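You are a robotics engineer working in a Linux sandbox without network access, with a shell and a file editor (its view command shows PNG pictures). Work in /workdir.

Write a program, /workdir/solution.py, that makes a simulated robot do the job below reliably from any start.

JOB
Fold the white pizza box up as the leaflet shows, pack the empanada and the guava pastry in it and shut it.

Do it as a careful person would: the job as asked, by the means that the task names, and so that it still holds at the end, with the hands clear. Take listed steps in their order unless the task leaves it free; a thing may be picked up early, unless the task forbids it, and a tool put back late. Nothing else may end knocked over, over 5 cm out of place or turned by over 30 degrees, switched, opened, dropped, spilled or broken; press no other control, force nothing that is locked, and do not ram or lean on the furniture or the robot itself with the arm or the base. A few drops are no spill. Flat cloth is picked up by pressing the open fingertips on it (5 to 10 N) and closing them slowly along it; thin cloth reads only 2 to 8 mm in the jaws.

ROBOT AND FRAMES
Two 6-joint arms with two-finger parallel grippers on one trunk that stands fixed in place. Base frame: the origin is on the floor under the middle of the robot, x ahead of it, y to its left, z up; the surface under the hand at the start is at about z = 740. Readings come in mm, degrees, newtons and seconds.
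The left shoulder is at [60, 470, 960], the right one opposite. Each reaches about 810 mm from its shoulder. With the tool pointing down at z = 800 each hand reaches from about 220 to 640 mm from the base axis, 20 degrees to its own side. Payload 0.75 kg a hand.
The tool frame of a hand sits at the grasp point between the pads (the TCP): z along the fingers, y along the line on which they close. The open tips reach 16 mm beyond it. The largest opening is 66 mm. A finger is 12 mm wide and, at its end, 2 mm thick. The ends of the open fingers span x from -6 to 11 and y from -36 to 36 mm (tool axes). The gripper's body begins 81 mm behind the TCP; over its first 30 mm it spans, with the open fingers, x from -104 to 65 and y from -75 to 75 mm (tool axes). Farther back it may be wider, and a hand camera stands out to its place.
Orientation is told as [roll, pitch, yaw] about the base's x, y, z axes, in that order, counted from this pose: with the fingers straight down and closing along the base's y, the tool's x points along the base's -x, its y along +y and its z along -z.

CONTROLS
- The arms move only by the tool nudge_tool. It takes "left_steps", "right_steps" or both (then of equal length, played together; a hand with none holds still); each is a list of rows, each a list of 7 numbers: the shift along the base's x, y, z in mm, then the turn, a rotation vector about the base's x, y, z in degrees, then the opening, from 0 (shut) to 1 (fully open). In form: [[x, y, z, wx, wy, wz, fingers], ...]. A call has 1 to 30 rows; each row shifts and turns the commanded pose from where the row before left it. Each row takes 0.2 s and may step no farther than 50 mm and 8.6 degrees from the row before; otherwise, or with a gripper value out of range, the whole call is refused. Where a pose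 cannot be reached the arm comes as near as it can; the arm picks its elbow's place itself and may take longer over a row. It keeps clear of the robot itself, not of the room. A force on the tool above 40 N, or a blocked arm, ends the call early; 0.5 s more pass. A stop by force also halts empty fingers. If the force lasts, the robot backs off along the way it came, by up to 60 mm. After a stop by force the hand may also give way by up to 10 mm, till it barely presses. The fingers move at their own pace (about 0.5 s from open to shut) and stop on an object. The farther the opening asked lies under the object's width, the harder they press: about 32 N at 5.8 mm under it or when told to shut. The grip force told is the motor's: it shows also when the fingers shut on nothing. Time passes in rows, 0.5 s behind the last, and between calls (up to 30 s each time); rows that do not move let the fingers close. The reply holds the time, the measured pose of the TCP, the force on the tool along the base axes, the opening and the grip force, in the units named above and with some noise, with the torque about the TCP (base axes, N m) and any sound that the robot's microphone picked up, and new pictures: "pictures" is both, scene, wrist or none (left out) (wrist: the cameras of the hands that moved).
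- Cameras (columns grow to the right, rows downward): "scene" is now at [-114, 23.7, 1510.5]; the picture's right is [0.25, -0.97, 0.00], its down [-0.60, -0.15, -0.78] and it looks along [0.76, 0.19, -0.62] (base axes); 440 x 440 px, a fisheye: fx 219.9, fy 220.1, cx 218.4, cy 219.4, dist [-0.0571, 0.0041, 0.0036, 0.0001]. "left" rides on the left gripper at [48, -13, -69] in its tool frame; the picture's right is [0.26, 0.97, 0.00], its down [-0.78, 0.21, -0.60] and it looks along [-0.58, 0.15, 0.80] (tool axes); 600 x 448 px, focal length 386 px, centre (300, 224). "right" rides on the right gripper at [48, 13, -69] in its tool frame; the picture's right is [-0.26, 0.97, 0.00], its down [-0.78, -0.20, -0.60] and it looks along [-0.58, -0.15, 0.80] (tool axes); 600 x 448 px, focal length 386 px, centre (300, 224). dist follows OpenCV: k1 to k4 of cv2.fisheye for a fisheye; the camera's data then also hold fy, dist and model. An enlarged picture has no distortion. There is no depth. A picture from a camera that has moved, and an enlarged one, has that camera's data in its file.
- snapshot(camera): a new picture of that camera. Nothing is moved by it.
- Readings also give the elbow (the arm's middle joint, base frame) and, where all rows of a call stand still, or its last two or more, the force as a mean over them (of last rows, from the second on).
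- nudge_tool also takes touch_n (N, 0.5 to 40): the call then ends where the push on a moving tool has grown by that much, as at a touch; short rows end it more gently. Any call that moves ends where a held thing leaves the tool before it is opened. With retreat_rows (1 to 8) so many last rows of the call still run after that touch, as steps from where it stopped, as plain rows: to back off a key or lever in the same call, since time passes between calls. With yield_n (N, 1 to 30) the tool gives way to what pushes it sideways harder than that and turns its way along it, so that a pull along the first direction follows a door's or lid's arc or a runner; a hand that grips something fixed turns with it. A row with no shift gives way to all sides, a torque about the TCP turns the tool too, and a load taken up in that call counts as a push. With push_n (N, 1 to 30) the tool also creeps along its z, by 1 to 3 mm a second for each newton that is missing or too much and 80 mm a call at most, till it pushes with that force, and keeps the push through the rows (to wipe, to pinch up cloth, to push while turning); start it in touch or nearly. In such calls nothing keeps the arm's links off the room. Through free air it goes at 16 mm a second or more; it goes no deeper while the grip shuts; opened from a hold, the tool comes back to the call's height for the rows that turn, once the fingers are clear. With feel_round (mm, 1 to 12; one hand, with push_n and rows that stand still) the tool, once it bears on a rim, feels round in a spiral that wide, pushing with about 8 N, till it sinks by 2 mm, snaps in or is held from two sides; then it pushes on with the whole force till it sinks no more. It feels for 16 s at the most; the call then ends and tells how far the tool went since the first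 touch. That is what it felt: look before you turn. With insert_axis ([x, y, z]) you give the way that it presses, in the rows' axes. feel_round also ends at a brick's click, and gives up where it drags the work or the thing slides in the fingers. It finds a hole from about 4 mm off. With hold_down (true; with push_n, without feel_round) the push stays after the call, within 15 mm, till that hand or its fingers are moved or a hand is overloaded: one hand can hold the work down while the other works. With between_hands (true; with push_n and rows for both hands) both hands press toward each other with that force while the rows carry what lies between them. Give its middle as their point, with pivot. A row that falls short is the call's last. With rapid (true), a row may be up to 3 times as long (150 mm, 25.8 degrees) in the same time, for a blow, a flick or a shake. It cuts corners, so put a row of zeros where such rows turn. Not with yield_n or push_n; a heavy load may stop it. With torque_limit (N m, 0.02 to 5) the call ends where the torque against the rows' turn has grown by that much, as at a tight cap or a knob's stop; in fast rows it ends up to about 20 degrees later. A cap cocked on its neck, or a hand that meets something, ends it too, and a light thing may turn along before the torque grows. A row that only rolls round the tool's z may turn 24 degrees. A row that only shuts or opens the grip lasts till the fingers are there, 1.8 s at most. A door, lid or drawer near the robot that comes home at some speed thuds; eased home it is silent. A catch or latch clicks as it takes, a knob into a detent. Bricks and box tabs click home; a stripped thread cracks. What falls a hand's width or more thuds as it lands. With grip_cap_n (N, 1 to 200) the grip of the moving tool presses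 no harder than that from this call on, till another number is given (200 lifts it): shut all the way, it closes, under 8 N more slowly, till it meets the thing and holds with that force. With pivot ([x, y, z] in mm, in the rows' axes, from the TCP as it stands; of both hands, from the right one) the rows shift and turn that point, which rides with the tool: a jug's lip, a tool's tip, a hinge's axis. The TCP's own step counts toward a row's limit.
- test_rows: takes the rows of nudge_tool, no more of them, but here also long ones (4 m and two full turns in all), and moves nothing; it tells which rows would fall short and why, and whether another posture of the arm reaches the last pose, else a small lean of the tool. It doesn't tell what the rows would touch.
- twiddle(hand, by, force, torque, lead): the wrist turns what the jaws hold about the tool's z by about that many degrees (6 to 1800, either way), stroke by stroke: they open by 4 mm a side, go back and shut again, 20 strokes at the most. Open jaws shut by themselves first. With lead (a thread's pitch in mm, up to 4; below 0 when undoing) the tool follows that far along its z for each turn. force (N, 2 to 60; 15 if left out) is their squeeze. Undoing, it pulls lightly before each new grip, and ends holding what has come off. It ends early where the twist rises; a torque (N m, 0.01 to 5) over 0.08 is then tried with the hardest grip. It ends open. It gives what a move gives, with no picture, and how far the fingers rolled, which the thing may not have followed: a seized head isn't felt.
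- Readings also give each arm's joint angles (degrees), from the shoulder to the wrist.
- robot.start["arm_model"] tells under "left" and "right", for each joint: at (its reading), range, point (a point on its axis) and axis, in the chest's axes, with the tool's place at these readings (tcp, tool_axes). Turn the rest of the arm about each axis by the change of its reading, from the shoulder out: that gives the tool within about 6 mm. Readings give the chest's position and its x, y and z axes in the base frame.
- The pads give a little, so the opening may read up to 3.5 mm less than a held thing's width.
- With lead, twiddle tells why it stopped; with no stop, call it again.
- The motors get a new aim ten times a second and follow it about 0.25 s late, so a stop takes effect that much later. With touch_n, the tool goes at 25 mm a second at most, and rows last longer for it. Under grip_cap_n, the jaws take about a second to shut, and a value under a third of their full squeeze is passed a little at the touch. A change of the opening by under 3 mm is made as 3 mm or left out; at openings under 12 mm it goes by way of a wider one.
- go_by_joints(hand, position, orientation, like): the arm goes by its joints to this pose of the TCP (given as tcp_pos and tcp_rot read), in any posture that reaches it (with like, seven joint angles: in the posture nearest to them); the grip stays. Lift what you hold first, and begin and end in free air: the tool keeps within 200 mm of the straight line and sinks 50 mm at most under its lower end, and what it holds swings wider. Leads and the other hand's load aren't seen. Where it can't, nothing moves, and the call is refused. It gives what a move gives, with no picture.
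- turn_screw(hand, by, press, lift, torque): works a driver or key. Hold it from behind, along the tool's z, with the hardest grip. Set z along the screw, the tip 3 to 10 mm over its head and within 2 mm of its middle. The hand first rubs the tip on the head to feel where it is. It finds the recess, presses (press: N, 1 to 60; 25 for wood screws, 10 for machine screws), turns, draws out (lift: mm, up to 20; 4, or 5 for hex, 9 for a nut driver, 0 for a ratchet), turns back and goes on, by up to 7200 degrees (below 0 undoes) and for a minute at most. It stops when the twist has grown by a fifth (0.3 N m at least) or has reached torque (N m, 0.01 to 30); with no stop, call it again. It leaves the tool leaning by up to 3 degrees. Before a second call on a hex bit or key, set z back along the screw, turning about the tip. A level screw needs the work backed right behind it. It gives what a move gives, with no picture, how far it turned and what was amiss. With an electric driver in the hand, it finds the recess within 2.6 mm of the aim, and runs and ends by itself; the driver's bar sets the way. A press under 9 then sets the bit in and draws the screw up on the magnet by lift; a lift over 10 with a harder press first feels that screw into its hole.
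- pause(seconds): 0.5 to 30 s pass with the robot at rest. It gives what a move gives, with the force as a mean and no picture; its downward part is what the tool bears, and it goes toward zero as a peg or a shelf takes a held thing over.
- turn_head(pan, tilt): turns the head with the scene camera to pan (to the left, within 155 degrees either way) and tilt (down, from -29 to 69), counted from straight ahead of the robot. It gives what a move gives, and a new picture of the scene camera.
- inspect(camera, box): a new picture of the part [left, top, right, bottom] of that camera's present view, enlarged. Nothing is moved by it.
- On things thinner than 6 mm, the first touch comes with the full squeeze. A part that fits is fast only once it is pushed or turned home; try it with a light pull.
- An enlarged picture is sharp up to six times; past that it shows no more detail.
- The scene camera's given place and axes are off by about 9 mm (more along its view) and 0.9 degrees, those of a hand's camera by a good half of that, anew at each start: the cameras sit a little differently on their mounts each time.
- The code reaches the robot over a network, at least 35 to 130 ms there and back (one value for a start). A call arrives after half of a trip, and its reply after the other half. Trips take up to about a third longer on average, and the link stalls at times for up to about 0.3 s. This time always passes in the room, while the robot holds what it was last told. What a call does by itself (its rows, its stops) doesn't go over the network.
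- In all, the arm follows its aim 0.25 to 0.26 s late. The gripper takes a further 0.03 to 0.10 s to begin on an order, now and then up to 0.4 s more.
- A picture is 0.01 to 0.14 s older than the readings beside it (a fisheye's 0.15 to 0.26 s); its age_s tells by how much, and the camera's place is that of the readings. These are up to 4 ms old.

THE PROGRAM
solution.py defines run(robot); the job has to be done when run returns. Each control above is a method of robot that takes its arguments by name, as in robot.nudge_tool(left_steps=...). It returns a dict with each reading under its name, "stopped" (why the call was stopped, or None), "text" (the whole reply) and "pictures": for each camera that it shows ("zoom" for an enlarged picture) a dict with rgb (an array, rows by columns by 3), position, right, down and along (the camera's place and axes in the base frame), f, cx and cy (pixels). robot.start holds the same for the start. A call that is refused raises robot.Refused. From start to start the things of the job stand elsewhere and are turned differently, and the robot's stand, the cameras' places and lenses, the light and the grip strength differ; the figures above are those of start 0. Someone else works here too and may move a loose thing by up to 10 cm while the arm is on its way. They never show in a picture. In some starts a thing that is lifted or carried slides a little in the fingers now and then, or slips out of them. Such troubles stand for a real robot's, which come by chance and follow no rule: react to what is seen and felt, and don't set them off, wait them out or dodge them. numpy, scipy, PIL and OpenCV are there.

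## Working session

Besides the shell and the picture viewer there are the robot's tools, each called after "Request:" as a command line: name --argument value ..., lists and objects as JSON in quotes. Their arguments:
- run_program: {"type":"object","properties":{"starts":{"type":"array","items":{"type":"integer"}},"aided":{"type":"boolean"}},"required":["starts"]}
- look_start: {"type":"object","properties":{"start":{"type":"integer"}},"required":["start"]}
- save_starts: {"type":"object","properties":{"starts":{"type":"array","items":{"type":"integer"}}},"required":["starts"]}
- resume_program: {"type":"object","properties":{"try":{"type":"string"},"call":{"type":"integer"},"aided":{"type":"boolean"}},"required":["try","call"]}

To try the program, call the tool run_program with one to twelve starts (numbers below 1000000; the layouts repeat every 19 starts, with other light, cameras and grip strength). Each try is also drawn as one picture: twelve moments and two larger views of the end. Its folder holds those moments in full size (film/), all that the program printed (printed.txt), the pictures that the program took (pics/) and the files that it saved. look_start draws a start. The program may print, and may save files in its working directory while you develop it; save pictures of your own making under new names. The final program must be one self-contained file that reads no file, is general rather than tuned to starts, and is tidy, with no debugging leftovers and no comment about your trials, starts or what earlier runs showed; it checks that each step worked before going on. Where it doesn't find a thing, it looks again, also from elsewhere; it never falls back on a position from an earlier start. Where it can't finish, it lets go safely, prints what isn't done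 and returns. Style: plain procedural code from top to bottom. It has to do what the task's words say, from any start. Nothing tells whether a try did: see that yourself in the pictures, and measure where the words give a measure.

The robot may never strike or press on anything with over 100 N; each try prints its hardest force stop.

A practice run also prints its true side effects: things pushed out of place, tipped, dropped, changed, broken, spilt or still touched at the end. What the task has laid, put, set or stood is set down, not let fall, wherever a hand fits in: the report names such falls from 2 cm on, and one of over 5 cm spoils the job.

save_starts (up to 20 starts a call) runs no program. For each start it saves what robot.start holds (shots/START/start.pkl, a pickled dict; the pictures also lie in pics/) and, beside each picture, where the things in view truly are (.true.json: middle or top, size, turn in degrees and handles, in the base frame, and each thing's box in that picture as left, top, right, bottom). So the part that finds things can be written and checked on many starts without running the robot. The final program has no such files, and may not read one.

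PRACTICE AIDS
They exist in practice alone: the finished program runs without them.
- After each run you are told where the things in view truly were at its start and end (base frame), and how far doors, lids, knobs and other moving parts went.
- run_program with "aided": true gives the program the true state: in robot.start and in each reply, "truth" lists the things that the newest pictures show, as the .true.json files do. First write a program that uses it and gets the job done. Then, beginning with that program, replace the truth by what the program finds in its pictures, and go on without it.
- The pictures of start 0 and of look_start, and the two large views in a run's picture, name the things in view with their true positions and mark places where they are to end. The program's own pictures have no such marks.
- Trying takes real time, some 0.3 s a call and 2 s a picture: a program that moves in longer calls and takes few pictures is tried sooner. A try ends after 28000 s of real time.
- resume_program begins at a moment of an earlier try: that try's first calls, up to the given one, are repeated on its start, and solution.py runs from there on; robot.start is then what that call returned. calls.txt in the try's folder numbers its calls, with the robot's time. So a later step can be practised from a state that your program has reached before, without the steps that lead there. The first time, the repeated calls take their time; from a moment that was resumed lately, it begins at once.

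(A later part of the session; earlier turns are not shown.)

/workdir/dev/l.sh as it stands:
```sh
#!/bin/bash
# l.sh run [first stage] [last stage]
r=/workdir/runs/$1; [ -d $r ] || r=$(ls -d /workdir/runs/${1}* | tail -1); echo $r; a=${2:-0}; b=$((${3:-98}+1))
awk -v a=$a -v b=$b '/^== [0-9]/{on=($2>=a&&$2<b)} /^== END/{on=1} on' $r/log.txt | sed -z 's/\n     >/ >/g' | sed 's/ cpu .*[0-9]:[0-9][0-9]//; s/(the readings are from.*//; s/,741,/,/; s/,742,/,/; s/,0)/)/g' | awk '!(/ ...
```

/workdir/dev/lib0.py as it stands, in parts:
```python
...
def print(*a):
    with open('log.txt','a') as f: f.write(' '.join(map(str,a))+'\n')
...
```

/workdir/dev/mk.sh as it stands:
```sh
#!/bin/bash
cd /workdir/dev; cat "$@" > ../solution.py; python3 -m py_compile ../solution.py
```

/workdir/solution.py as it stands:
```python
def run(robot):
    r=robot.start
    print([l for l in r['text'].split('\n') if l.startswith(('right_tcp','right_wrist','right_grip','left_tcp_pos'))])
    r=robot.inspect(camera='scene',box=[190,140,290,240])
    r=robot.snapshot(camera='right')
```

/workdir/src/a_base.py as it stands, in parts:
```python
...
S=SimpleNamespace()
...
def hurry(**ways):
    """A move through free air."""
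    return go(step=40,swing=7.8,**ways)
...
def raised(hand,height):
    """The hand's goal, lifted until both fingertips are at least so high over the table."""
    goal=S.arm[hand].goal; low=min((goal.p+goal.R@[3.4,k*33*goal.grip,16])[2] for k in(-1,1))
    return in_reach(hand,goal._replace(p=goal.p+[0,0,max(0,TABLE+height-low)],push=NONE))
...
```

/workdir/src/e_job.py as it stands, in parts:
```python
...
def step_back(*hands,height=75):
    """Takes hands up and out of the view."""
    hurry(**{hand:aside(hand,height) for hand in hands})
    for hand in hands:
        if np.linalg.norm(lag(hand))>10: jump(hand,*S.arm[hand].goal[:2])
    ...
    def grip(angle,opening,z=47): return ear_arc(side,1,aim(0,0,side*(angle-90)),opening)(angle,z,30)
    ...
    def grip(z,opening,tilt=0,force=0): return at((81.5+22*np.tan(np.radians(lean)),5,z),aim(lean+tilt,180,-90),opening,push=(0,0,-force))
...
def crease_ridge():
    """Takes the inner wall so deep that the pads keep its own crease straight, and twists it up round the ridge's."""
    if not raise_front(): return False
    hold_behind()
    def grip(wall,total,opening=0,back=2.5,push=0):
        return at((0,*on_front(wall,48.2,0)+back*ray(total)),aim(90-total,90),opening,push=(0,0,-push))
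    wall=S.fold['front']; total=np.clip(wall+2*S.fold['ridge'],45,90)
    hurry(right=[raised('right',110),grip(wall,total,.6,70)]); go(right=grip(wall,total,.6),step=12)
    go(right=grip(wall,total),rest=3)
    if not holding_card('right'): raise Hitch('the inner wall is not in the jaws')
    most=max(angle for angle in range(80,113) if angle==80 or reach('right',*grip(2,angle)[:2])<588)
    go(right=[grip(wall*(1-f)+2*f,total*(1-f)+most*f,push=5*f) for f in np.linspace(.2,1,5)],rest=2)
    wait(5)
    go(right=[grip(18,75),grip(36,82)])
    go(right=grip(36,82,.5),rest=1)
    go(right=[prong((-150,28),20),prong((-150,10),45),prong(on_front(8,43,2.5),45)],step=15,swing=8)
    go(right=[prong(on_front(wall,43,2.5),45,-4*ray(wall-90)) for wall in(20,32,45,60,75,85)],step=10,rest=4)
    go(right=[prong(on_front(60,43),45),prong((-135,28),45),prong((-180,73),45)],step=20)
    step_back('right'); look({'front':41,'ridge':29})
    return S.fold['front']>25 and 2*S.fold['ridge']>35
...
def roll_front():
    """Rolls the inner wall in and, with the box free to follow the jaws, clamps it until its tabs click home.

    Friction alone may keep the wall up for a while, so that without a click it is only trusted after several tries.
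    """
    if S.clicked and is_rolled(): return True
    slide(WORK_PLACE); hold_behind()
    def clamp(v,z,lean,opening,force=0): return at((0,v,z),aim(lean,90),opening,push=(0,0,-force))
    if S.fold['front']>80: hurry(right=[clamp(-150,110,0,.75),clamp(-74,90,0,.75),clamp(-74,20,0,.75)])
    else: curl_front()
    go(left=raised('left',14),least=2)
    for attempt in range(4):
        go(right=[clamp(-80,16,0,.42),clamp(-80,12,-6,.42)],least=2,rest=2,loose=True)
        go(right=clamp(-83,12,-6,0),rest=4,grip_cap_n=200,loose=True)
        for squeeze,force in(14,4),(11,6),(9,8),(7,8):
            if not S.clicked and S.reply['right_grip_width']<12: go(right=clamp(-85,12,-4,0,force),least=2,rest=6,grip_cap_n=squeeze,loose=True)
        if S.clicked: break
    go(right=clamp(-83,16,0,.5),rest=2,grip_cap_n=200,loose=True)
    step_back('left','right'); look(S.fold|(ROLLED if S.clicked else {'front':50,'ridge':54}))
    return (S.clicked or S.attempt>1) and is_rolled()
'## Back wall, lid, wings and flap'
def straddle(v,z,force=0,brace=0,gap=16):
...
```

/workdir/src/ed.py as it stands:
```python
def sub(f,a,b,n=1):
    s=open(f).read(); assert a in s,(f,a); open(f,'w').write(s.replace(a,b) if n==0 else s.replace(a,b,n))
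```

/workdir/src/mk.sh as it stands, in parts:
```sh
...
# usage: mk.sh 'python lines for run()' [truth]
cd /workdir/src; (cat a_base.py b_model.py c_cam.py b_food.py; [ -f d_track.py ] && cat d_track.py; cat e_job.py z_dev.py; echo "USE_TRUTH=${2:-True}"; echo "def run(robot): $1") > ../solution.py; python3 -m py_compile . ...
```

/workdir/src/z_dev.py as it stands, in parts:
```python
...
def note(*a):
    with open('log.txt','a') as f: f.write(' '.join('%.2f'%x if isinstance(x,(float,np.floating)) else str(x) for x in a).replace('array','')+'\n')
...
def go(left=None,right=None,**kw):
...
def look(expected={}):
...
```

Request:
resume_program --try "116_start173" --call 122 --aided true

```text
start 173: the program ran to its end; ended at 269 s after 2 calls; force stops 0; side effects: takeout is still touched; picture: runs/118_start173/film.png
truly, at the start (base frame, mm): white pizza box middle [339.0, 140.0, 741.0], turned -11.0 degrees; empanada middle [414.0, -205.0, 755.0], turned -71.0 degrees; white pizza box inside top [339.0, 142.0, 743.0], turned -11.0 degrees; guava pastry middle [511.0, -183.0, 755.0], turned -81.0 degrees; white pizza box inner wall middle [307.0, -22.0, 741.0], turned to 0.0 degrees (shut 90.0, open 0.0); white pizza box wall top middle [312.0, 4.0, 741.0], turned to -0.0 degrees (shut 90.0, open 0.0); small baking sheet middle [463.0, -194.0, 744.0], turned -77.0 degrees; white pizza box front wall middle [317.0, 31.0, 741.0], turned to -0.0 degrees (shut 90.0, open 0.0); white pizza box right front ear middle [420.0, 9.0, 741.0], turned to -0.0 degrees (shut 90.0, open 0.0); white pizza box left side middle [235.0, 160.0, 741.0], turned to 0.0 degrees (shut 90.0, open 0.0); white pizza box back wall middle [360.0, 249.0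, 741.0], turned to -0.0 degrees (shut 90.0, open 0.0); white pizza box right side middle [442.0, 120.0, 741.0], turned to 0.0 degrees (shut 90.0, open 0.0); white pizza box left back ear middle [256.0, 268.0, 741.0], turned to 0.0 degrees (shut 90.0, open 0.0); white pizza box right back ear middle [463.0, 228.0, 741.0], turned to 0.0 degrees (shut 90.0, open 0.0); white pizza box lid middle [380.0, 352.0, 741.0], turned to 0.0 degrees (shut 90.0, open 0.0); white pizza box left lid wing middle [287.0, 374.0, 741.0], turned to 0.0 degrees (shut 90.0, open 0.0)
truly, at the end (base frame, mm): white pizza box middle [349.0, 155.0, 741.0], turned -4.0 degrees; empanada middle [414.0, -205.0, 755.0], turned -71.0 degrees; white pizza box inside top [349.0, 157.0, 743.0], turned -4.0 degrees; guava pastry middle [511.0, -183.0, 755.0], turned -81.0 degrees; white pizza box inner wall middle [337.0, 6.0, 788.0], turned to 1.4 degrees (shut 90.0, open 0.0); white pizza box wall top middle [339.0, 27.0, 771.0], turned to 1.3 degrees (shut 90.0, open 0.0); white pizza box front wall middle [341.0, 49.0, 755.0], turned to 35.2 degrees (shut 90.0, open 0.0); white pizza box back wall middle [357.0, 266.0, 741.0], turned to 0.1 degrees (shut 90.0, open 0.0); white pizza box right back ear middle [419.0, 249.0, 768.0], turned to 55.2 degrees (shut 90.0, open 0.0); white pizza box right front ear middle [398.0, 64.0, 769.0], turned to 82.6 degrees (shut 90.0, open 0.0); white pizza box left back ear middle [295.0, 258.0, 767.0], turned to 55.0 degrees (shut 90.0, open 0.0); white pizza box left front ear middle [288.0, 73.0, 768.0], turned to 83.9 degrees (shut 90.0, open 0.0); white pizza box right side middle [433.0, 149.0, 765.0], turned to 82.9 degrees (shut 90.0, open 0.0);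 white pizza box left side middle [266.0, 162.0, 766.0], turned to 85.4 degrees (shut 90.0, open 0.0); white pizza box lid middle [365.0, 371.0, 742.0], turned to -0.1 degrees (shut 90.0, open 0.0); white pizza box right lid wing middle [461.0, 367.0, 742.0], turned to 0.2 degrees (shut 90.0, open 0.0)
truly, parts that move: white pizza box inner wall turns from 90 (shut) to 0 (open) degrees: 0 at the start, 0 to 7.3 on the way, 1.4 at the end; white pizza box wall top turns from 90 (shut) to 0 (open) degrees: -0 at the start, -0 to 8.9 on the way, 1.3 at the end; white pizza box front wall turns from 90 (shut) to 0 (open) degrees: -0 at the start, -0.2 to 75.2 on the way, 35.2 at the end; white pizza box right front ear turns from 90 (shut) to 0 (open) degrees: -0 at the start, -12.9 to 140.2 on the way, 82.6 at the end; white pizza box left side turns from 90 (shut) to 0 (open) degrees: 0 at the start, 0 to 147 on the way, 85.4 at the end; white pizza box back wall turns from 90 (shut) to 0 (open) degrees: -0 at the start, -0.1 to 0.2 on the way, 0.1 at the end; white pizza box right side turns from 90 (shut) to 0 (open) degrees: 0 at the start, 0 to 140.7 on the way, 82.9 at the end; white pizza box left back ear turns from 90 (shut) to 0 (open) degrees: 0 at the start, -29 to 107.3 on the way, 55 at the end
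['left_tcp_pos: [354.4, 202.5, 757.6]', 'right_tcp_pos: [364.9, 6.1, 795.3]', 'right_tcp_rot: [48.4, 3.2, -9.6]', 'right_wrist_force: [-4.3, -6.9, 4.7]', 'right_grip_width: 40.0']
```

```bash
cd /workdir; ls runs/118_start173/pics; python3 - <<'E'
import cv2,glob,numpy as np
fs=sorted(glob.glob('/workdir/runs/118_start173/pics/*.png')); print(fs)
ims=[cv2.imread(f) for f in fs[-2:]]+[cv2.imread('/workdir/runs/116_start173/pics/150_zoom.png')]
ims=[cv2.resize(i,(int(i.shape[1]*600/i.shape[0]),600)) for i in ims]
cv2.imwrite('/tmp/a.png',np.hstack(ims))
E
cat src/d_track.py src/b_model.py
```

```text
155_zoom.json
155_zoom.png
156_right.json
156_right.png
['/workdir/runs/118_start173/pics/155_zoom.png', '/workdir/runs/118_start173/pics/156_right.png']
'## Following the box through its folds'
PLACE=('x','y','yaw')
'# The folds that are looked for together; the first five groups are locked once the front wall is rolled in.'
FOLD_GROUPS=[['front','ridge']]+[[(part,side)] for part in('wall','front ear','back ear') for side in(NEAR,FAR)]+[['back','lid'],[('wing',NEAR)],[('wing',FAR)],['flap']]
'# The contrast at which an edge counts half, and the scores from which a fit is beyond doubt or will do.'
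FAINT_EDGE=.055
SURE_FIT,FAIR_FIT=.13,.1
def panel_edges(name):
    """Points on a panel's edges, their directions, and their weights: a cut edge shows better than a crease."""
    corners=np.array(PANELS[name][3],float); rows=[]
    for a,b in zip(corners,np.roll(corners,-1,0)):
        length=np.linalg.norm(b-a)
        for point in np.linspace(a,b,2*round(length/8)+1)[1::2]:
            cut=cv2.pointPolygonTest(np.float32(OUTLINE),point,True)<2
            rows.append([*point,CARD/2,*(b-a)/length,0,1 if cut else .25])
    rows=np.transpose(rows)
    return rows[:3],rows[3:6],rows[6]
EDGES={name:panel_edges(name) for name in PANELS}
def edge_maps(picture):
    """For twelve directions: how well each pixel speaks for an edge that runs that way, from blunt to sharp."""
    shade=np.log(picture['rgb'][...,2].astype(np.float32)+20); rows,columns=np.mgrid[-8:9,-8:9]; energy=[]
    for c,s in np.transpose(cos_sin(np.arange(0,180,15))):
        across,along=rows*c-columns*s,rows*s+columns*c; bell=np.exp(-across**2/2-(along/3)**2/2)
        filters=across*bell,(across**2-np.average(across**2,weights=bell))*bell
        energy.append(np.hypot(*(cv2.filter2D(shade,-1,f*2/abs(f).sum()) for f in filters)))
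    energy=np.array(energy); peak=cv2.dilate(energy.max(0),np.ones((3,3)))
    sharp=energy**2/(energy**2+FAINT_EDGE**2)*(energy/(peak+1e-6))**3
    clear=np.pad(cv2.dilate(picture['dark'],np.ones((3,3)))[4:-4,4:-4]==0,4)
    def blunted(size): return np.array([cv2.GaussianBlur(cv2.dilate(layer,np.ones((size,size))),(0,0),size/3.5) for layer in sharp])
    return (blunted(7)-.5)*clear,(blunted(3)-.48)*clear,(sharp-.3)*clear
def joined(parts):
    """Joins the columns that belong to several panels, of which some come in many states."""
    states=np.broadcast_shapes(*(part.shape[:-2] for part in parts))
    return np.concatenate([np.broadcast_to(part,states+part.shape[-2:]) for part in parts],-1)
def edge_points(state,names):
    """The points on the edges of these panels and their directions, in the base frame, as columns."""
    poses={name:panel_pose(name,state) for name in names}
    return joined([R@EDGES[name][0]+shift for name,(R,shift) in poses.items()]),joined([R@EDGES[name][1] for name,(R,_) in poses.items()])
def edge_weights(camera,state,names):
    """What each of those points counts: nothing if a panel hides it, and little if its own is seen edge-on."""
    points,_=edge_points(state,names); seen=points[...,2:,:]>TABLE-3; weights={}
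    for name,(*_,corners) in PANELS.items():
        R,shift=panel_pose(name,state); back=np.swapaxes(R,-1,-2)
        start,eye=(back@(p-shift)-np.c_[[0,0,CARD/2]] for p in(points,camera['position'][:,None]))
        height,above=start[...,2:,:],eye[...,2:,:]; hit=start+(eye-start)*height/(height-above)
        normals=(np.roll(corners,-1,0)-corners)@[[0,1],[-1,0]]
        sides=normals@hit[...,:2,:]>(normals*corners).sum(1)[:,None]
        seen=seen&((height*np.sign(above)>-2)|(np.ptp(1*sides,axis=-2,keepdims=True)>0))
        weights[name]=EDGES[name][2]*np.minimum(1,.35+abs(above)/300)
    return (joined([weights[name] for name in names])*seen)[...,0,:]
def edge_pixels(camera,state,names):
    """Where a camera sees those points, and the way that their edges run there."""
    points,along=(np.swapaxes(x,-1,-2) for x in edge_points(state,names)); pixels=project(camera,points)
    return pixels,project(camera,points+along)-pixels
def votes_at(maps,pixels,ways):
    """What the edge maps say at some pixels for edges that run these ways."""
    column,row=np.moveaxis(np.clip(np.round(pixels).astype(int),0,np.array(maps.shape[:0:-1])-1),-1,0)
    return maps[np.round(bearing(ways[...,0],ways[...,1])/15).astype(int)%12,row,column]
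def support(camera,maps,state,trials,guess):
    """How well the edges that move with some trial values show at each, less a little for straying from a guess."""
    names=[name for name in PANELS if 'x' in trials or hangs_on(name,trials)]
    pixels,ways=edge_pixels(camera,state|trials,names); votes=votes_at(maps,pixels,ways)
    weights=edge_weights(camera,state if 'x' in trials else state|trials,names)*(votes!=0)*np.minimum(1,np.linalg.norm(ways,axis=-1)*1000/camera['f'])
    stray=sum(np.log1p(((values-guess[key])/(3 if key=='yaw' else 10))**2) for key,values in trials.items())
    return (votes*weights).sum(-1)-.7*stray,weights.sum(-1)
def search(camera,maps,state,guess,choices):
    """Sets some values of a state to those of all their choices that fit best."""
    trials=dict(zip(choices,(grid.ravel() for grid in np.meshgrid(*choices.values()))))
    best=support(camera,maps,state,trials,guess)[0].argmax()
    state.update({key:values[best] for key,values in trials.items()})
def polish(camera,maps,state,guess,spreads):
    """Moves all values of a state at once so that each edge comes to lie on the nearest one in the picture."""
    nudges=.1*np.eye(len(spreads)+1); steps=np.arange(-6,6.1,.5); stiffness=np.array(list(spreads.values()))**-2.
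    for width in(3,3,2,2,1.5,1.5,1):
        pixels,ways=edge_pixels(camera,state|{key:state[key]+nudge for key,nudge in zip(spreads,nudges)},PANELS)
        across=ways[-1]@[[0,1],[-1,0]]/np.linalg.norm(ways[-1],axis=1)[:,None]
        slopes=((pixels[:-1]-pixels[-1])*across).sum(-1)/.1
        pulls=np.maximum(0,votes_at(maps,pixels[-1,:,None]+across[:,None]*steps[:,None],ways[-1,:,None]))*np.exp(-.5*(steps/width)**2)
        misses=pulls**3@steps/((pulls**3).sum(1)+1e-9); weighted=slopes*edge_weights(camera,state,PANELS)*pulls.max(1)
        change=np.linalg.solve(weighted@slopes.T+np.diag(stiffness),weighted@misses+stiffness*[guess[key]-state[key] for key in spreads])
        state.update({key:state[key]+step for key,step in zip(spreads,change)})
def track(picture,guess,open_folds):
    """The state of the box in a picture, near a guess but for the open folds, and how well its edges show."""
    camera=true_camera(picture); coarse,blunt,sharp=edge_maps(picture); fits=[]
    groups=FOLD_GROUPS[5*S.rolled:]
    spreads={key:12 if key in open_folds else 3 for group in groups for key in group}|dict.fromkeys(PLACE,50)
    def near(state,step,count): return {key:state[key]+np.arange(-count,count+1)*step/(3.5 if key=='yaw' else 1) for key in PLACE}
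    for moved in(False,True):
        state=dict(guess)
        if moved:
            search(camera,coarse,state,guess,near(state,6,6)); search(camera,blunt,state,guess,near(state,2,3))
        for group in groups:
            choices={key:np.r_[guess[key],-33*('ear' in key[0]):105:3*len(group)] for key in group if key in open_folds}
            if choices: search(camera,blunt,state,guess,choices)
        polish(camera,sharp,state,guess,spreads)
        fits.append((*support(camera,sharp,state,{key:state[key] for key in spreads},guess),state))
    score,count,state=max(fits,key=lambda fit:fit[0])
    return state,score/max(count,80)
def box_picture(margin,*states):
    """A picture of the head camera that takes in the box in some states."""
    points=np.hstack([edge_points(state,PANELS)[0] for state in states]+[around(S.box,(-110,110),(-150,150)).T]).T
    return head_picture(np.vstack([points+[x,y,0] for x in(-margin,margin) for y in(-margin,margin)]))
def look(expected={}):
    """Notes where the box is and how it is folded; a step may have left the expected folds at any angle."""
    if not S.calibrated: return find_blank()
    before=S.fold|dict(zip(PLACE,S.box)); guess=before|expected
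    state,score=track(box_picture(25,before,guess),guess,expected)
    for view in[S.home]+VIEWS[1:]:
        if score>=(SURE_FIT if view==S.home else FAIR_FIT): break
        turn_head(view); picture=box_picture(120,guess)
        starts=[guess|dict(zip(PLACE,S.box+(x,y,yaw))) for x in(-72,0,72) for y in(-72,0,72) for yaw in(-20,0,20)]
        found,_=max((track(picture,start,S.fold) for start in starts),key=lambda fit:fit[1])
        turn_head(S.home)
        state,score=max((state,score),track(box_picture(25,found),found,S.fold),key=lambda fit:fit[1])
    note('   score',score)
    if score<FAIR_FIT: raise Hitch('the box is not to be seen')
    set_box([state.pop(key) for key in PLACE]); S.fold=state

'## The blank and how it folds'
def mirrored(half): return half+[(-u,v) for u,v in half[::-1]]
OUTLINE=mirrored([(61,334.5),(72.5,296),(77.5,295.5),(77.5,288),(116.5,273),(116.5,183),(110,170),(101,156.5),(91,146),(85,141.5),(77.5,140),(77.5,134),(81,134),(81,84),(84.5,84),(84.5,138),(117,138),(127.3,118),(127.3,83.5),(129,83.5),(129,-83),(127.3,-83),(127,-123),(116.5,-142),(84.5,-142),(84.5,-83),(82,-83),(82,-134.5),(78.5,-134.5),(75.5,-186),(61.5,-186),(60,-189),(29,-189),(27.5,-186)])
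SLOTS=[[(26.5,-77),(26.5,-81.5),(63,-81.5),(63,-77)],[(-63,-77),(-63,-81.5),(-26.5,-81.5),(-26.5,-77)]]
'# For each panel: what it hangs on, a point of that crease, the way from the crease to its edge, and its corners.'
PANELS={'floor':(None,None,None,mirrored([(81.5,86.3),(81.5,-86.3)])),
 'front':('floor',(0,-86.3),(0,-1),mirrored([(82,-86.3),(82,-134.5)])),
 'ridge':('front',(0,-134.5),(0,-1),mirrored([(78.5,-134.5),(78.5,-141)])),
 'inner':('ridge',(0,-141),(0,-1),mirrored([(78.5,-141),(75.5,-186)])),
 'back':('floor',(0,86.3),(0,1),mirrored([(81,86.3),(81,134)])),
 'lid':('back',(0,134),(0,1),mirrored([(77.5,134),(77.5,296)])),
 'flap':('lid',(0,296),(0,1),mirrored([(72.5,296),(61,334.5)]))}
NEAR,FAR=-1,1
for side in(NEAR,FAR):
    for part,parent,crease,out,corners in(('wall','floor',(81.5,0),(1,0),[(81.5,83.5),(129,83.5),(129,-83.5),(81.5,-83.5)]),
      ('back ear',('wall',side),(0,83.5),(0,1),[(84.5,83.5),(84.5,138),(117,138),(127.3,118),(127.3,83.5)]),
      ('front ear',('wall',side),(0,-83.5),(0,-1),[(84.5,-83.5),(84.5,-142),(116.5,-142),(127,-123),(127.3,-83.5)]),
      ('wing','lid',(77.5,0),(1,0),[(77.5,140),(85,141.5),(91,146),(101,156.5),(110,170),(116.5,183),(116.5,273),(77.5,288)])):
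        PANELS[part,side]=(parent,*(np.multiply(points,[side,1]) for points in(crease,out,corners)))
def panel_pose(name,state):
    """The turn and the shift that take a panel from the flat blank to where it is in a state, or in many states.

    A state has the floor's x, y and yaw and the angle of each fold; the ridge's two creases bend alike.
    """
    parent,crease,out,_=PANELS[name]
    if parent is None:
        return turn(np.multiply.outer(state['yaw'],[0,0,1])),np.stack(np.broadcast_arrays(state['x'],state['y'],TABLE),-1)[...,None]
    A,shift=panel_pose(parent,state); pivot=np.c_[[*crease,CARD/2]]
    R=turn(np.multiply.outer(state['ridge' if name=='inner' else name],[out[1],-out[0],0]))
    return A@R,A@(pivot-R@pivot)+shift
def lid_height():
    """How high the flap's edge is over the table."""
    return np.sin(np.radians(np.cumsum([S.fold[name] for name in('back','lid','flap')])))@[47.7,162,38.5]
def hangs_on(name,folds): return name is not None and (name in folds or hangs_on(PANELS[name][0],folds))
```

View /tmp/a.png

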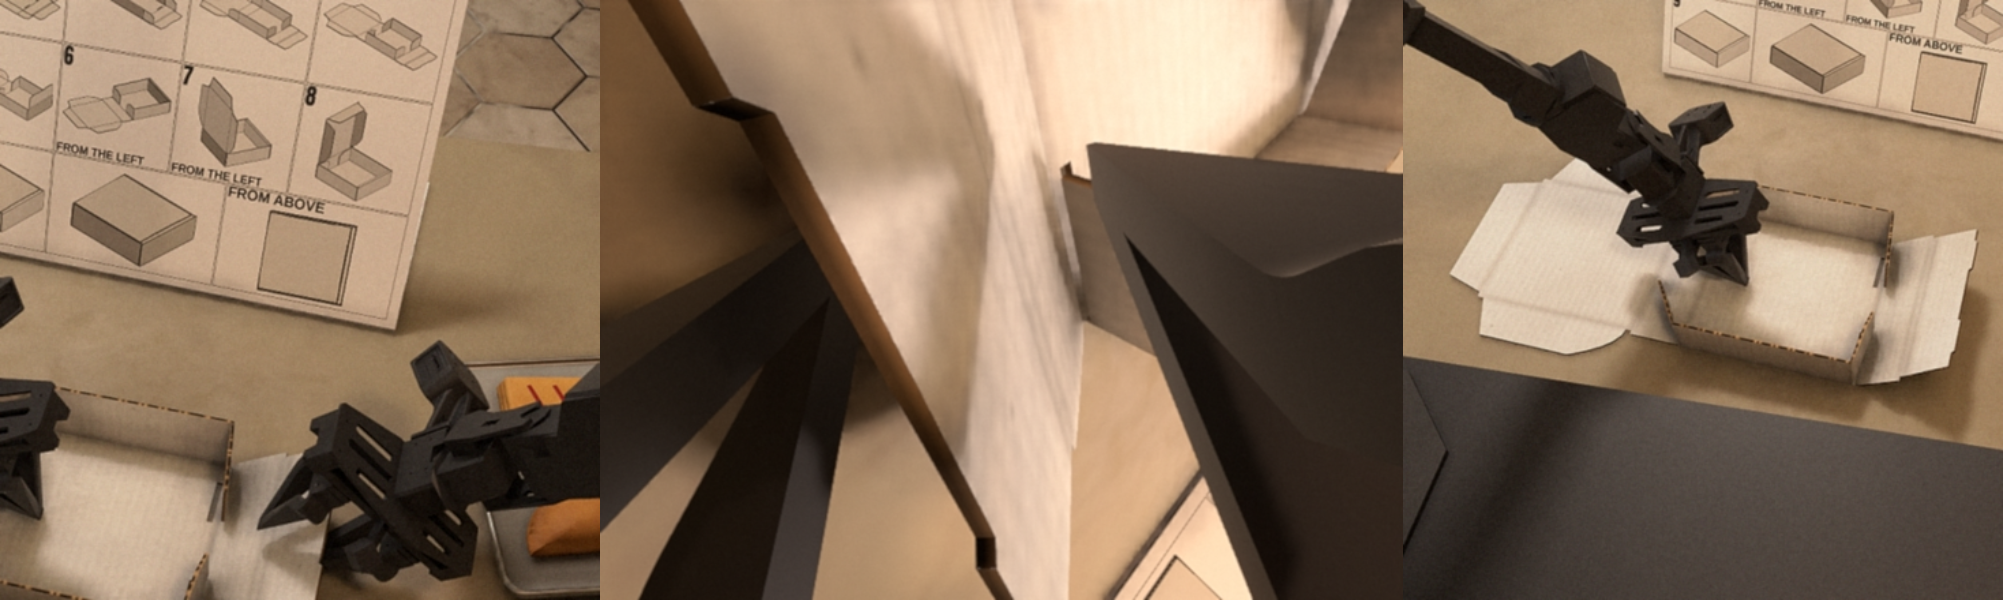

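```bash
cd /workdir; awk 'NR>=135 && NR<=200 {printf "%s %s(%.1f) ", $1, substr($4,1,4), $2-p} {p=$2}' runs/116_start168/calls.txt; echo; echo; awk 'NR>=120 && NR<=175 {printf "%s %s(%.1f) ", $1, substr($4,1,4), $2-p} {p=$2}' runs/116_start167/calls.txt; echo; echo;  awk 'NR>=135 && NR<=200 {printf "%s %s(%.1f) ", $1, substr($4,1,4), $2-p} {p=$2}' runs/116_start173/calls.txt; echo; for d in runs/11[0-5]_*; do echo $d; W=150 dev/l.sh $(basename $d) 9 9 | head -0; done; W=150 dev/l.sh 115 9 9 | tail -42
```

```text
135 nudg(2.0) 136 nudg(3.0) 137 insp(0.1) 138 nudg(3.1) 139 nudg(2.2) 140 nudg(1.1) 141 nudg(0.8) 142 nudg(2.5) 143 insp(0.1) 144 nudg(4.2) 145 insp(0.2) 146 nudg(3.2) 147 nudg(1.1) 148 nudg(1.4) 149 nudg(1.3) 150 nudg(1.6) 151 nudg(1.1) 152 nudg(0.9) 153 nudg(0.8) 154 nudg(1.2) 155 nudg(1.0) 156 nudg(1.1) 157 nudg(1.5) 158 nudg(1.4) 159 nudg(3.1) 160 go_b(0.9) 161 go_b(0.8) 162 nudg(1.5) 163 nudg(1.4) 164 nudg(2.7) 165 go_b(0.9) 166 insp(0.1) 167 nudg(4.5) 168 insp(0.2) 169 nudg(3.3) 170 nudg(1.0) 171 nudg(1.1) 172 nudg(1.3) 173 nudg(1.4) 174 nudg(1.6) 175 nudg(0.9) 176 nudg(1.0) 177 nudg(1.6) 178 nudg(1.1) 179 nudg(1.5) 180 nudg(1.5) 181 nudg(1.4) 182 nudg(1.7) 183 nudg(1.0) 184 nudg(1.1) 185 nudg(1.0) 186 nudg(1.9) 187 nudg(1.6) 188 nudg(1.9) 189 nudg(1.6) 190 nudg(2.2) 191 nudg(2.3) 192 nudg(2.2) 193 nudg(1.3) 194 nudg(3.0) 195 insp(0.2) 196 insp(1.1) 197 nudg(5.1) 198 nudg(1.3) 199 nudg(1.0) 200 nudg(0.9) 

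120 nudg(2.1) 121 nudg(3.0) 122 nudg(2.0) 123 nudg(2.7) 124 insp(0.1) 125 nudg(3.0) 126 nudg(2.2) 127 nudg(1.0) 128 nudg(0.7) 129 nudg(2.4) 130 insp(0.0) 131 nudg(4.0) 132 insp(0.1) 133 nudg(3.5) 134 nudg(1.0) 135 nudg(1.5) 136 nudg(1.2) 137 nudg(1.3) 138 nudg(1.1) 139 nudg(0.7) 140 nudg(0.8) 141 nudg(1.2) 142 nudg(1.6) 143 nudg(0.9) 144 nudg(1.0) 145 nudg(1.5) 146 nudg(1.0) 147 nudg(1.5) 148 nudg(1.0) 149 nudg(1.8) 150 nudg(1.5) 151 nudg(2.2) 152 nudg(2.2) 153 nudg(2.1) 154 nudg(1.2) 155 nudg(2.9) 156 insp(0.1) 157 insp(0.9) 158 nudg(4.9) 159 nudg(1.2) 160 nudg(0.9) 161 nudg(0.8) 162 nudg(3.3) 163 insp(0.1) 164 nudg(5.0) 165 nudg(1.1) 166 nudg(1.0) 167 nudg(0.8) 168 nudg(3.4) 169 insp(0.1) 170 nudg(5.0) 171 insp(0.0) 172 nudg(3.3) 173 nudg(2.4) 174 paus(7.5) 175 nudg(1.6) 

135 nudg(1.0) 136 nudg(0.8) 137 nudg(2.3) 138 insp(0.1) 139 nudg(3.9) 140 nudg(0.7) 141 insp(0.2) 142 nudg(2.9) 143 nudg(0.9) 144 nudg(1.9) 145 nudg(1.2) 146 nudg(1.4) 147 nudg(1.1) 148 nudg(1.3) 149 nudg(0.9) 150 nudg(1.2) 151 nudg(1.0) 152 nudg(1.5) 153 nudg(1.0) 154 nudg(1.5) 155 nudg(2.0) 156 nudg(1.3) 157 nudg(1.6) 158 nudg(3.1) 159 go_b(0.8) 160 nudg(1.4) 161 nudg(1.4) 162 nudg(2.7) 163 go_b(0.8) 164 insp(0.1) 165 nudg(4.4) 166 nudg(1.0) 167 insp(0.0) 168 nudg(3.5) 169 nudg(1.0) 170 nudg(0.8) 171 nudg(0.9) 172 nudg(1.0) 173 nudg(0.8) 174 nudg(1.3) 175 nudg(1.3) 176 nudg(0.8) 177 nudg(1.3) 178 nudg(1.0) 179 nudg(0.8) 180 nudg(1.7) 181 nudg(1.5) 182 nudg(1.6) 183 nudg(1.5) 184 nudg(1.1) 185 nudg(1.8) 186 nudg(1.6) 187 nudg(2.2) 188 nudg(2.2) 189 nudg(2.1) 190 nudg(2.2) 191 nudg(1.8) 192 nudg(1.5) 193 nudg(1.8) 194 nudg(1.6) 195 nudg(1.8) 196 nudg(1.5) 197 nudg(1.7) 198 nudg(3.2) 199 insp(0.1) 200 insp(0.9) 
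runs/110_start158
runs/111_start133
runs/112_start133
runs/113_start133
runs/114_start133
runs/115_start133
141 creep:4 r -1,-67,65 e -2,-2,-2 F 0,-0,4 w40/1 > RS=82 LFE=88 RFE=88 FW=81 WT=64
142 creep:4 r -0,-61,62 e -2,-2,-1 F -1,-2,-4 w37/0 > LFE=92 RFE=94 FW=87 IW=6
143 creep:4 r -0,-59,54 e -2,-2,-2 F -5,-7,6 w38/1 > RS=86 WT=76
144 creep:4 r -0,-59,47 e -2,-3,-5 F -4,-8,6 w38/1 > LS=88 RS=88 WT=87 IW=8
145 creep:4 r -0,-60,41 e -3,-4,-7 F -3,-8,6 w35/1 > LS=90 RS=90 LFE=90 RFE=90 WT=97 IW=10
146 creep:4 r 0,-59,37 e -2,-4,-7 F -6,-13,9 w33/2 > IW=17
148 creep:4 l -4,41,2 e -3,-1,-0 F -10,5,26 w0/19
148 creep:4 r -0,-61,30 e -2,-5,-7 F -0,-3,1 w30/2 > IW=34
     holder 148 creep:4 l 28 -10,5,26 push -14
148 creep:4 r -0,-61,30 e -2,-5,-7 F -0,-3,1 w30/2
150 creep:4 l -3,42,2 e -2,-1,-1 F -12,9,27 w0/18
150 creep:4 r 1,-64,24 e -1,-4,-7 F -6,-13,8 w25/6 > FW=90 IW=46
     holder 150 creep:4 l 31 -12,9,27 push -14
150 creep:4 r 1,-64,24 e -1,-4,-7 F -6,-13,8 w25/6
     holder 151 creep:4 l 32 -12,10,28 push -14
151 creep:4 r 1,-71,21 e -0,-4,-6 F -6,-15,5 w19/10 > IW=59 box=(338,76,-4)
152 roll_front:10 l -3,43,10 e -2,1,-4 F 2,-3,-6 w0/19
153 roll_front:12 r 0,-80,11 e 0,-0,-1 F -7,-14,5 w27/2 > IW=58 box=(337,74,-5)
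154 roll_front:13 r -1,-84,11 e -1,-1,-1 F -1,-3,-0 w18/17 > RS=89 WT=77 IW=91
155 roll_front:12 r -1,-83,9 e -1,-3,-3 F -8,-15,3 w28/1 > WT=83 IW=74 box=(337,71,-5)
156 roll_front:13 r -1,-83,10 e -1,0,-2 F 5,11,-4 w9/24 > LS=88 WT=73 IW=107 box=(338,79,-5)
HITCH roll the front wall in roll_front:13 fake
157 let_go:7 r -1,-83,7 e -0,-1,-3 F 7,13,-2 w66/0 > WT=70
RETRY roll the front wall in
   seen [333.5  83.5  -4.2] FW=89 LS=88 LBE=59 LFE=87 RS=91 RBE=53 RFE=86
   look dev_run:10 err [ 1.3 -0.3  0.2] WT=0(89)
166 pin:4 l 0,43,2 e 0,1,-1 F 2,-2,19 w0/18
   look look_again:2 err [ 1.1 -0.3  0.2] WT=-0(89)
168 roll_front:8 r 0,-76,17 e 0,-2,-3 F -0,-1,3 w50/0
169 roll_front:10 l -1,44,12 e -1,2,-2 F 4,-4,-7 w0/19
170 roll_front:12 r -1,-81,10 e -1,-1,-2 F -8,-16,2 w28/0
171 roll_front:13 r -0,-83,11 e -0,0,-1 F 7,17,0 w9/24 > WT=73 box=(337,81,-5)
172 roll_front:15 r -1,-85,9 e -1,-0,-3 F 8,15,0 w9/14 > box=(336,78,-5)
173 roll_front:15 r -1,-85,8 e -1,-0,-4 F 5,12,12 w9/12 > WT=79 IW=101
174 roll_front:15 r -1,-86,8 e -1,-1,-4 F 2,3,12 w9/9
175 roll_front:17 r -0,-84,15 e -0,-1,-1 F 8,15,-5 w33/0
176 roll_front:18 l -14,260,198 e -1,-1,2 F -1,-1,-6 w0/19
176 roll_front:18 r 28,-452,156 e 2,0,2 F 8,3,-2 w33/0
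   seen [331.7  82.1  -4.2] FW=90 WT=94 LS=89 LBE=59 LFE=86 RS=91 RBE=52 RFE=86
   look roll_front:18 err [ 1.1 -0.5 -0. ]
   look is_rolled:3 err [ 0.6 -0.  -0.2]
== END call 178 t 370.40 09:41:05
```

```bash
cd /workdir/src; cat mk.sh; cat > /tmp/x.py <<'E'
from ed import sub
sub('e_job.py',"    go(left=raised('left',14),least=2)\n","    holding=S.arm['left'].goal\n    go(left=raised('left',14),least=2,loose=True)\n")
sub('e_job.py',"""    go(right=clamp(-83,16,0,.5),rest=2,grip_cap_n=200,loose=True)
    step_back('left','right'); look(S.fold""","""    go(right=clamp(-83,16,0,.5),rest=2,grip_cap_n=200,loose=True)
    if not S.clicked:
        go(left=holding,right=clamp(-83,16,0,.8),step=6,rest=2,loose=True); step_back('right')
    step_back('left','right'); look(S.fold""")
sub('e_job.py',"""    hurry(right=[raised('right',110),grip(wall,total,.6,70)]); go(right=grip(wall,total,.6),step=12)
    go(right=grip(wall,total),rest=3)
""","""    hurry(right=[raised('right',110),grip(wall,total,.6,70)]); go(right=grip(wall,total,.6,DEEP),step=12)
    go(right=grip(wall,total,0,DEEP),rest=3)
""")
E
cat ed.py; PYTHONPATH=.:$PYTHONPATH python3 /tmp/x.py
cat >> z_dev.py <<'E'
def ticket():
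    for i in range(999):
        try: os.close(os.open(f'/workdir/tickets/{i}',os.O_CREAT|os.O_EXCL)); return i
        except FileExistsError: pass
try: DEEP=[-6,-4,-2,0,5,-3][ticket()%6]
except OSError as e: DEEP=[-6,-4,-2,0,5,-3][int(time.time()*1000)%6]
note('DEEP',DEEP)
E
mkdir -p /workdir/tickets; chmod 777 /workdir/tickets; ./mk.sh "dev_run(robot,None,9,3)" False; tail -12 /workdir/solution.py; rm -f /workdir/tickets/*
```

```text
#!/bin/bash
# usage: mk.sh 'python lines for run()' [truth]
cd /workdir/src; (cat a_base.py b_model.py c_cam.py b_food.py; [ -f d_track.py ] && cat d_track.py; cat e_job.py z_dev.py; echo "USE_TRUTH=${2:-True}"; echo "def run(robot): $1") > ../solution.py; python3 -m py_compile ../solution.py
def sub(f,a,b,n=1):
    s=open(f).read(); assert a in s,(f,a); open(f,'w').write(s.replace(a,b) if n==0 else s.replace(a,b,n))
    except Exception as e:
        note('CRASH',repr(e),[(f.name,f.lineno) for f in traceback.extract_tb(e.__traceback__)])
        if DRY: raise
def ticket():
    for i in range(999):
        try: os.close(os.open(f'/workdir/tickets/{i}',os.O_CREAT|os.O_EXCL)); return i
        except FileExistsError: pass
try: DEEP=[-6,-4,-2,0,5,-3][ticket()%6]
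except OSError as e: DEEP=[-6,-4,-2,0,5,-3][int(time.time()*1000)%6]
note('DEEP',DEEP)
USE_TRUTH=False
def run(robot): dev_run(robot,None,9,3)
```

Request:
run_program --starts '[173,168,174,175,176,177,178,179,180,181,182,183]' --aided true

```text
start 173: the program ran to its end; ended at 337 s after 164 calls; force stops 0; side effects: none; picture: runs/119_start173/film.png
truly, at the start (base frame, mm): white pizza box middle [339.0, 140.0, 741.0], turned -11.0 degrees; empanada middle [414.0, -205.0, 755.0], turned -71.0 degrees; white pizza box inside top [339.0, 142.0, 743.0], turned -11.0 degrees; guava pastry middle [511.0, -183.0, 755.0], turned -81.0 degrees; white pizza box inner wall middle [307.0, -22.0, 741.0], turned to 0.0 degrees (shut 90.0, open 0.0); white pizza box wall top middle [312.0, 4.0, 741.0], turned to -0.0 degrees (shut 90.0, open 0.0); small baking sheet middle [463.0, -194.0, 744.0], turned -77.0 degrees; white pizza box front wall middle [317.0, 31.0, 741.0], turned to -0.0 degrees (shut 90.0, open 0.0); white pizza box right front ear middle [420.0, 9.0, 741.0], turned to -0.0 degrees (shut 90.0, open 0.0); white pizza box left side middle [235.0, 160.0, 741.0], turned to 0.0 degrees (shut 90.0, open 0.0); white pizza box back wall middle [360.0, 249.0, 741.0], turned to -0.0 degrees (shut 90.0, open 0.0); white pizza box right side middle [442.0, 120.0, 741.0], turned to 0.0 degrees (shut 90.0, open 0.0); white pizza box left back ear middle [256.0, 268.0, 741.0], turned to 0.0 degrees (shut 90.0, open 0.0); white pizza box right back ear middle [463.0, 228.0, 741.0], turned to 0.0 degrees (shut 90.0, open 0.0); white pizza box lid middle [380.0, 352.0, 741.0], turned to 0.0 degrees (shut 90.0, open 0.0); white pizza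 box left lid wing middle [287.0, 374.0, 741.0], turned to 0.0 degrees (shut 90.0, open 0.0)
truly, at the end (base frame, mm): white pizza box middle [329.0, 85.0, 741.0], turned -5.0 degrees; empanada middle [414.0, -205.0, 755.0], turned -71.0 degrees; white pizza box inside top [329.0, 86.0, 743.0], turned -5.0 degrees; guava pastry middle [511.0, -183.0, 755.0], turned -81.0 degrees; white pizza box lid flap middle [356.0, 401.0, 742.0], turned to 0.0 degrees (shut 90.0, open 0.0); white pizza box lid middle [347.0, 300.0, 741.0], turned to -0.0 degrees (shut 90.0, open 0.0); white pizza box left lid wing middle [252.0, 312.0, 742.0], turned to 0.1 degrees (shut 90.0, open 0.0); white pizza box right lid wing middle [443.0, 295.0, 742.0], turned to 0.2 degrees (shut 90.0, open 0.0); white pizza box left back ear middle [277.0, 188.0, 766.0], turned to 54.7 degrees (shut 90.0, open 0.0); white pizza box back wall middle [338.0, 195.0, 741.0], turned to 0.0 degrees (shut 90.0, open 0.0); white pizza box right back ear middle [397.0, 178.0, 766.0], turned to 54.6 degrees (shut 90.0, open 0.0); small baking sheet middle [463.0, -194.0, 744.0], turned -77.0 degrees; white pizza box left side middle [247.0, 92.0, 766.0], turned to 88.8 degrees (shut 90.0, open 0.0); white pizza box right side middle [410.0, 78.0, 766.0], turned to 88.8 degrees (shut 90.0, open 0.0); white pizza box wall top middle [321.0, 2.0, 790.0], turned to 79.1 degrees (shut 90.0, open 0.0); white pizza box front wall middle [321.0, -2.0, 766.0], turned to 89.5 degrees (shut 90.0, open 0.0)
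truly, parts that move: white pizza box inner wall turns from 90 (shut) to 0 (open) degrees: 0 at the start, 0 to 107.5 on the way, 99.9 at the end; white pizza box wall top turns from 90 (shut) to 0 (open) degrees: -0 at the start, -0 to 97.5 on the way, 79.1 at the end; white pizza box front wall turns from 90 (shut) to 0 (open) degrees: -0 at the start, -0.2 to 90.4 on the way, 89.5 at the end; white pizza box right front ear turns from 90 (shut) to 0 (open) degrees: -0 at the start, -13.1 to 140.5 on the way, 89.6 at the end; white pizza box left side turns from 90 (shut) to 0 (open) degrees: 0 at the start, 0 to 146.7 on the way, 88.8 at the end; white pizza box back wall turns from 90 (shut) to 0 (open) degrees: -0 at the start, -0.2 to 0.4 on the way, 0 at the end; white pizza box right side turns from 90 (shut) to 0 (open) degrees: 0 at the start, 0 to 140.8 on the way, 88.8 at the end; white pizza box left back ear turns from 90 (shut) to 0 (open) degrees: 0 at the start, -27.9 to 107.6 on the way, 54.7 at the end

start 168: the program ran to its end; ended at 369 s after 170 calls; force stops 0; side effects: none; picture: runs/119_start168/film.png
truly, at the start (base frame, mm): white pizza box middle [435.0, 168.0, 741.0], turned -38.0 degrees; empanada middle [387.0, -218.0, 755.0], turned 7.0 degrees; white pizza box inside top [436.0, 170.0, 743.0], turned -38.0 degrees; guava pastry middle [385.0, -118.0, 755.0], turned -3.0 degrees; white pizza box left side middle [352.0, 234.0, 741.0], turned to 0.0 degrees (shut 90.0, open 0.0); white pizza box left front ear middle [283.0, 145.0, 741.0], turned to -0.0 degrees (shut 90.0, open 0.0); small baking sheet middle [386.0, -168.0, 744.0], turned 1.0 degrees; white pizza box left back ear middle [420.0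, 320.0, 741.0], turned to 0.0 degrees (shut 90.0, open 0.0); white pizza box front wall middle [367.0, 81.0, 741.0], turned to -0.0 degrees (shut 90.0, open 0.0); white pizza box back wall middle [504.0, 255.0, 741.0], turned to -0.0 degrees (shut 90.0, open 0.0); white pizza box wall top middle [350.0, 60.0, 741.0], turned to -0.0 degrees (shut 90.0, open 0.0); white pizza box inner wall middle [333.0, 38.0, 741.0], turned to 0.0 degrees (shut 90.0, open 0.0); white pizza box right front ear middle [449.0, 15.0, 741.0], turned to -0.0 degrees (shut 90.0, open 0.0); white pizza box right side middle [518.0, 103.0, 741.0], turned to 0.0 degrees (shut 90.0, open 0.0); white pizza box left lid wing middle [496.0, 400.0, 741.0], turned to 0.0 degrees (shut 90.0, open 0.0); white pizza box right back ear middle [586.0, 190.0, 741.0], turned to 0.0 degrees (shut 90.0, open 0.0)
truly, at the end (base frame, mm): white pizza box middle [336.0, 82.0, 741.0], turned -6.0 degrees; empanada middle [387.0, -218.0, 755.0], turned 7.0 degrees; white pizza box inside top [337.0, 84.0, 743.0], turned -6.0 degrees; guava pastry middle [385.0, -118.0, 755.0], turned -3.0 degrees; white pizza box lid flap middle [369.0, 397.0, 742.0], turned to 0.0 degrees (shut 90.0, open 0.0); white pizza box lid middle [358.0, 297.0, 741.0], turned to -0.0 degrees (shut 90.0, open 0.0); white pizza box left lid wing middle [264.0, 310.0, 742.0], turned to 0.2 degrees (shut 90.0, open 0.0); white pizza box right lid wing middle [454.0, 290.0, 742.0], turned to 0.4 degrees (shut 90.0, open 0.0); white pizza box left back ear middle [287.0, 186.0, 766.0], turned to 55.0 degrees (shut 90.0, open 0.0); small baking sheet middle [386.0, -168.0, 744.0], turned 1.0 degrees; white pizza box back wall middle [348.0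, 192.0, 741.0], turned to 0.0 degrees (shut 90.0, open 0.0); white pizza box right back ear middle [406.0, 174.0, 766.0], turned to 54.4 degrees (shut 90.0, open 0.0); white pizza box left side middle [255.0, 90.0, 766.0], turned to 88.8 degrees (shut 90.0, open 0.0); white pizza box right side middle [418.0, 74.0, 766.0], turned to 88.8 degrees (shut 90.0, open 0.0); white pizza box wall top middle [328.0, -1.0, 790.0], turned to 79.7 degrees (shut 90.0, open 0.0); white pizza box front wall middle [327.0, -4.0, 766.0], turned to 89.5 degrees (shut 90.0, open 0.0)
truly, parts that move: white pizza box left side turns from 90 (shut) to 0 (open) degrees: 0 at the start, 0 to 147.6 on the way, 88.8 at the end; white pizza box left front ear turns from 90 (shut) to 0 (open) degrees: -0 at the start, -31.9 to 144.1 on the way, 89.6 at the end; white pizza box left back ear turns from 90 (shut) to 0 (open) degrees: 0 at the start, -31.8 to 107.7 on the way, 55 at the end; white pizza box front wall turns from 90 (shut) to 0 (open) degrees: -0 at the start, -0.2 to 90.5 on the way, 89.5 at the end; white pizza box back wall turns from 90 (shut) to 0 (open) degrees: -0 at the start, -0.5 to 2.4 on the way, 0 at the end; white pizza box wall top turns from 90 (shut) to 0 (open) degrees: -0 at the start, -0 to 98.6 on the way, 79.7 at the end; white pizza box inner wall turns from 90 (shut) to 0 (open) degrees: 0 at the start, 0 to 108.1 on the way, 99.3 at the end; white pizza box right front ear turns from 90 (shut) to 0 (open) degrees: -0 at the start, -13.4 to 142 on the way, 89.6 at the end

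start 174: the program ran to its end; ended at 338 s after 158 calls; force stops 0; side effects: none; picture: runs/119_start174/film.png
truly, at the start (base frame, mm): white pizza box middle [281.0, 93.0, 741.0], turned -1.0 degrees; empanada middle [441.0, -219.0, 755.0], turned 102.0 degrees; white pizza box inside top [281.0, 94.0, 743.0], turned -1.0 degrees; guava pastry middle [342.0, -230.0, 755.0], turned 92.0 degrees; white pizza box right side middle [386.0, 91.0, 741.0], turned to 0.0 degrees (shut 90.0, open 0.0); small baking sheet middle [392.0, -224.0, 744.0], turned 96.0 degrees; white pizza box right back ear middle [388.0, 201.0, 741.0], turned to 0.0 degrees (shut 90.0, open 0.0); white pizza box back wall middle [282.0, 204.0, 741.0], turned to -0.0 degrees (shut 90.0, open 0.0); white pizza box right front ear middle [384.0, -21.0, 741.0], turned to -0.0 degrees (shut 90.0, open 0.0); white pizza box front wall middle [279.0, -18.0, 741.0], turned to -0.0 degrees (shut 90.0, open 0.0); white pizza box inner wall middle [278.0, -72.0, 741.0], turned to 0.0 degrees (shut 90.0, open 0.0); white pizza box wall top middle [278.0, -45.0, 741.0], turned to -0.0 degrees (shut 90.0, open 0.0); white pizza box right lid wing middle [380.0, 311.0, 741.0], turned to 0.0 degrees (shut 90.0, open 0.0); white pizza box lid middle [284.0, 309.0, 741.0], turned to 0.0 degrees (shut 90.0, open 0.0); pizza box leaflet middle [627.0, 37.0, 873.0], turned -91.0 degrees; white pizza box lid flap middle [286.0, 410.0, 741.0], turned to 0.0 degrees (shut 90.0, open 0.0)
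truly, at the end (base frame, mm): white pizza box middle [336.0, 76.0, 741.0], turned -5.0 degrees; empanada middle [441.0, -219.0, 755.0], turned 102.0 degrees; white pizza box inside top [336.0, 78.0, 743.0], turned -5.0 degrees; guava pastry middle [342.0, -230.0, 755.0], turned 92.0 degrees; white pizza box lid flap middle [362.0, 393.0, 742.0], turned to 0.0 degrees (shut 90.0, open 0.0); white pizza box lid middle [354.0, 292.0, 742.0], turned to -0.1 degrees (shut 90.0, open 0.0); small baking sheet middle [392.0, -224.0, 744.0], turned 96.0 degrees; white pizza box left lid wing middle [259.0, 303.0, 742.0], turned to 0.1 degrees (shut 90.0, open 0.0); white pizza box right lid wing middle [449.0, 287.0, 742.0], turned to 0.2 degrees (shut 90.0, open 0.0); white pizza box left back ear middle [284.0, 180.0, 766.0], turned to 54.7 degrees (shut 90.0, open 0.0); white pizza box right back ear middle [404.0, 170.0, 766.0], turned to 55.0 degrees (shut 90.0, open 0.0); white pizza box back wall middle [345.0, 187.0, 742.0], turned to 0.1 degrees (shut 90.0, open 0.0); white pizza box left side middle [254.0, 83.0, 766.0], turned to 88.8 degrees (shut 90.0, open 0.0); white pizza box right side middle [417.0, 70.0, 766.0], turned to 88.8 degrees (shut 90.0, open 0.0); white pizza box wall top middle [329.0, -7.0, 790.0], turned to 79.1 degrees (shut 90.0, open 0.0); white pizza box front wall middle [328.0, -10.0, 766.0], turned to 89.5 degrees (shut 90.0, open 0.0)
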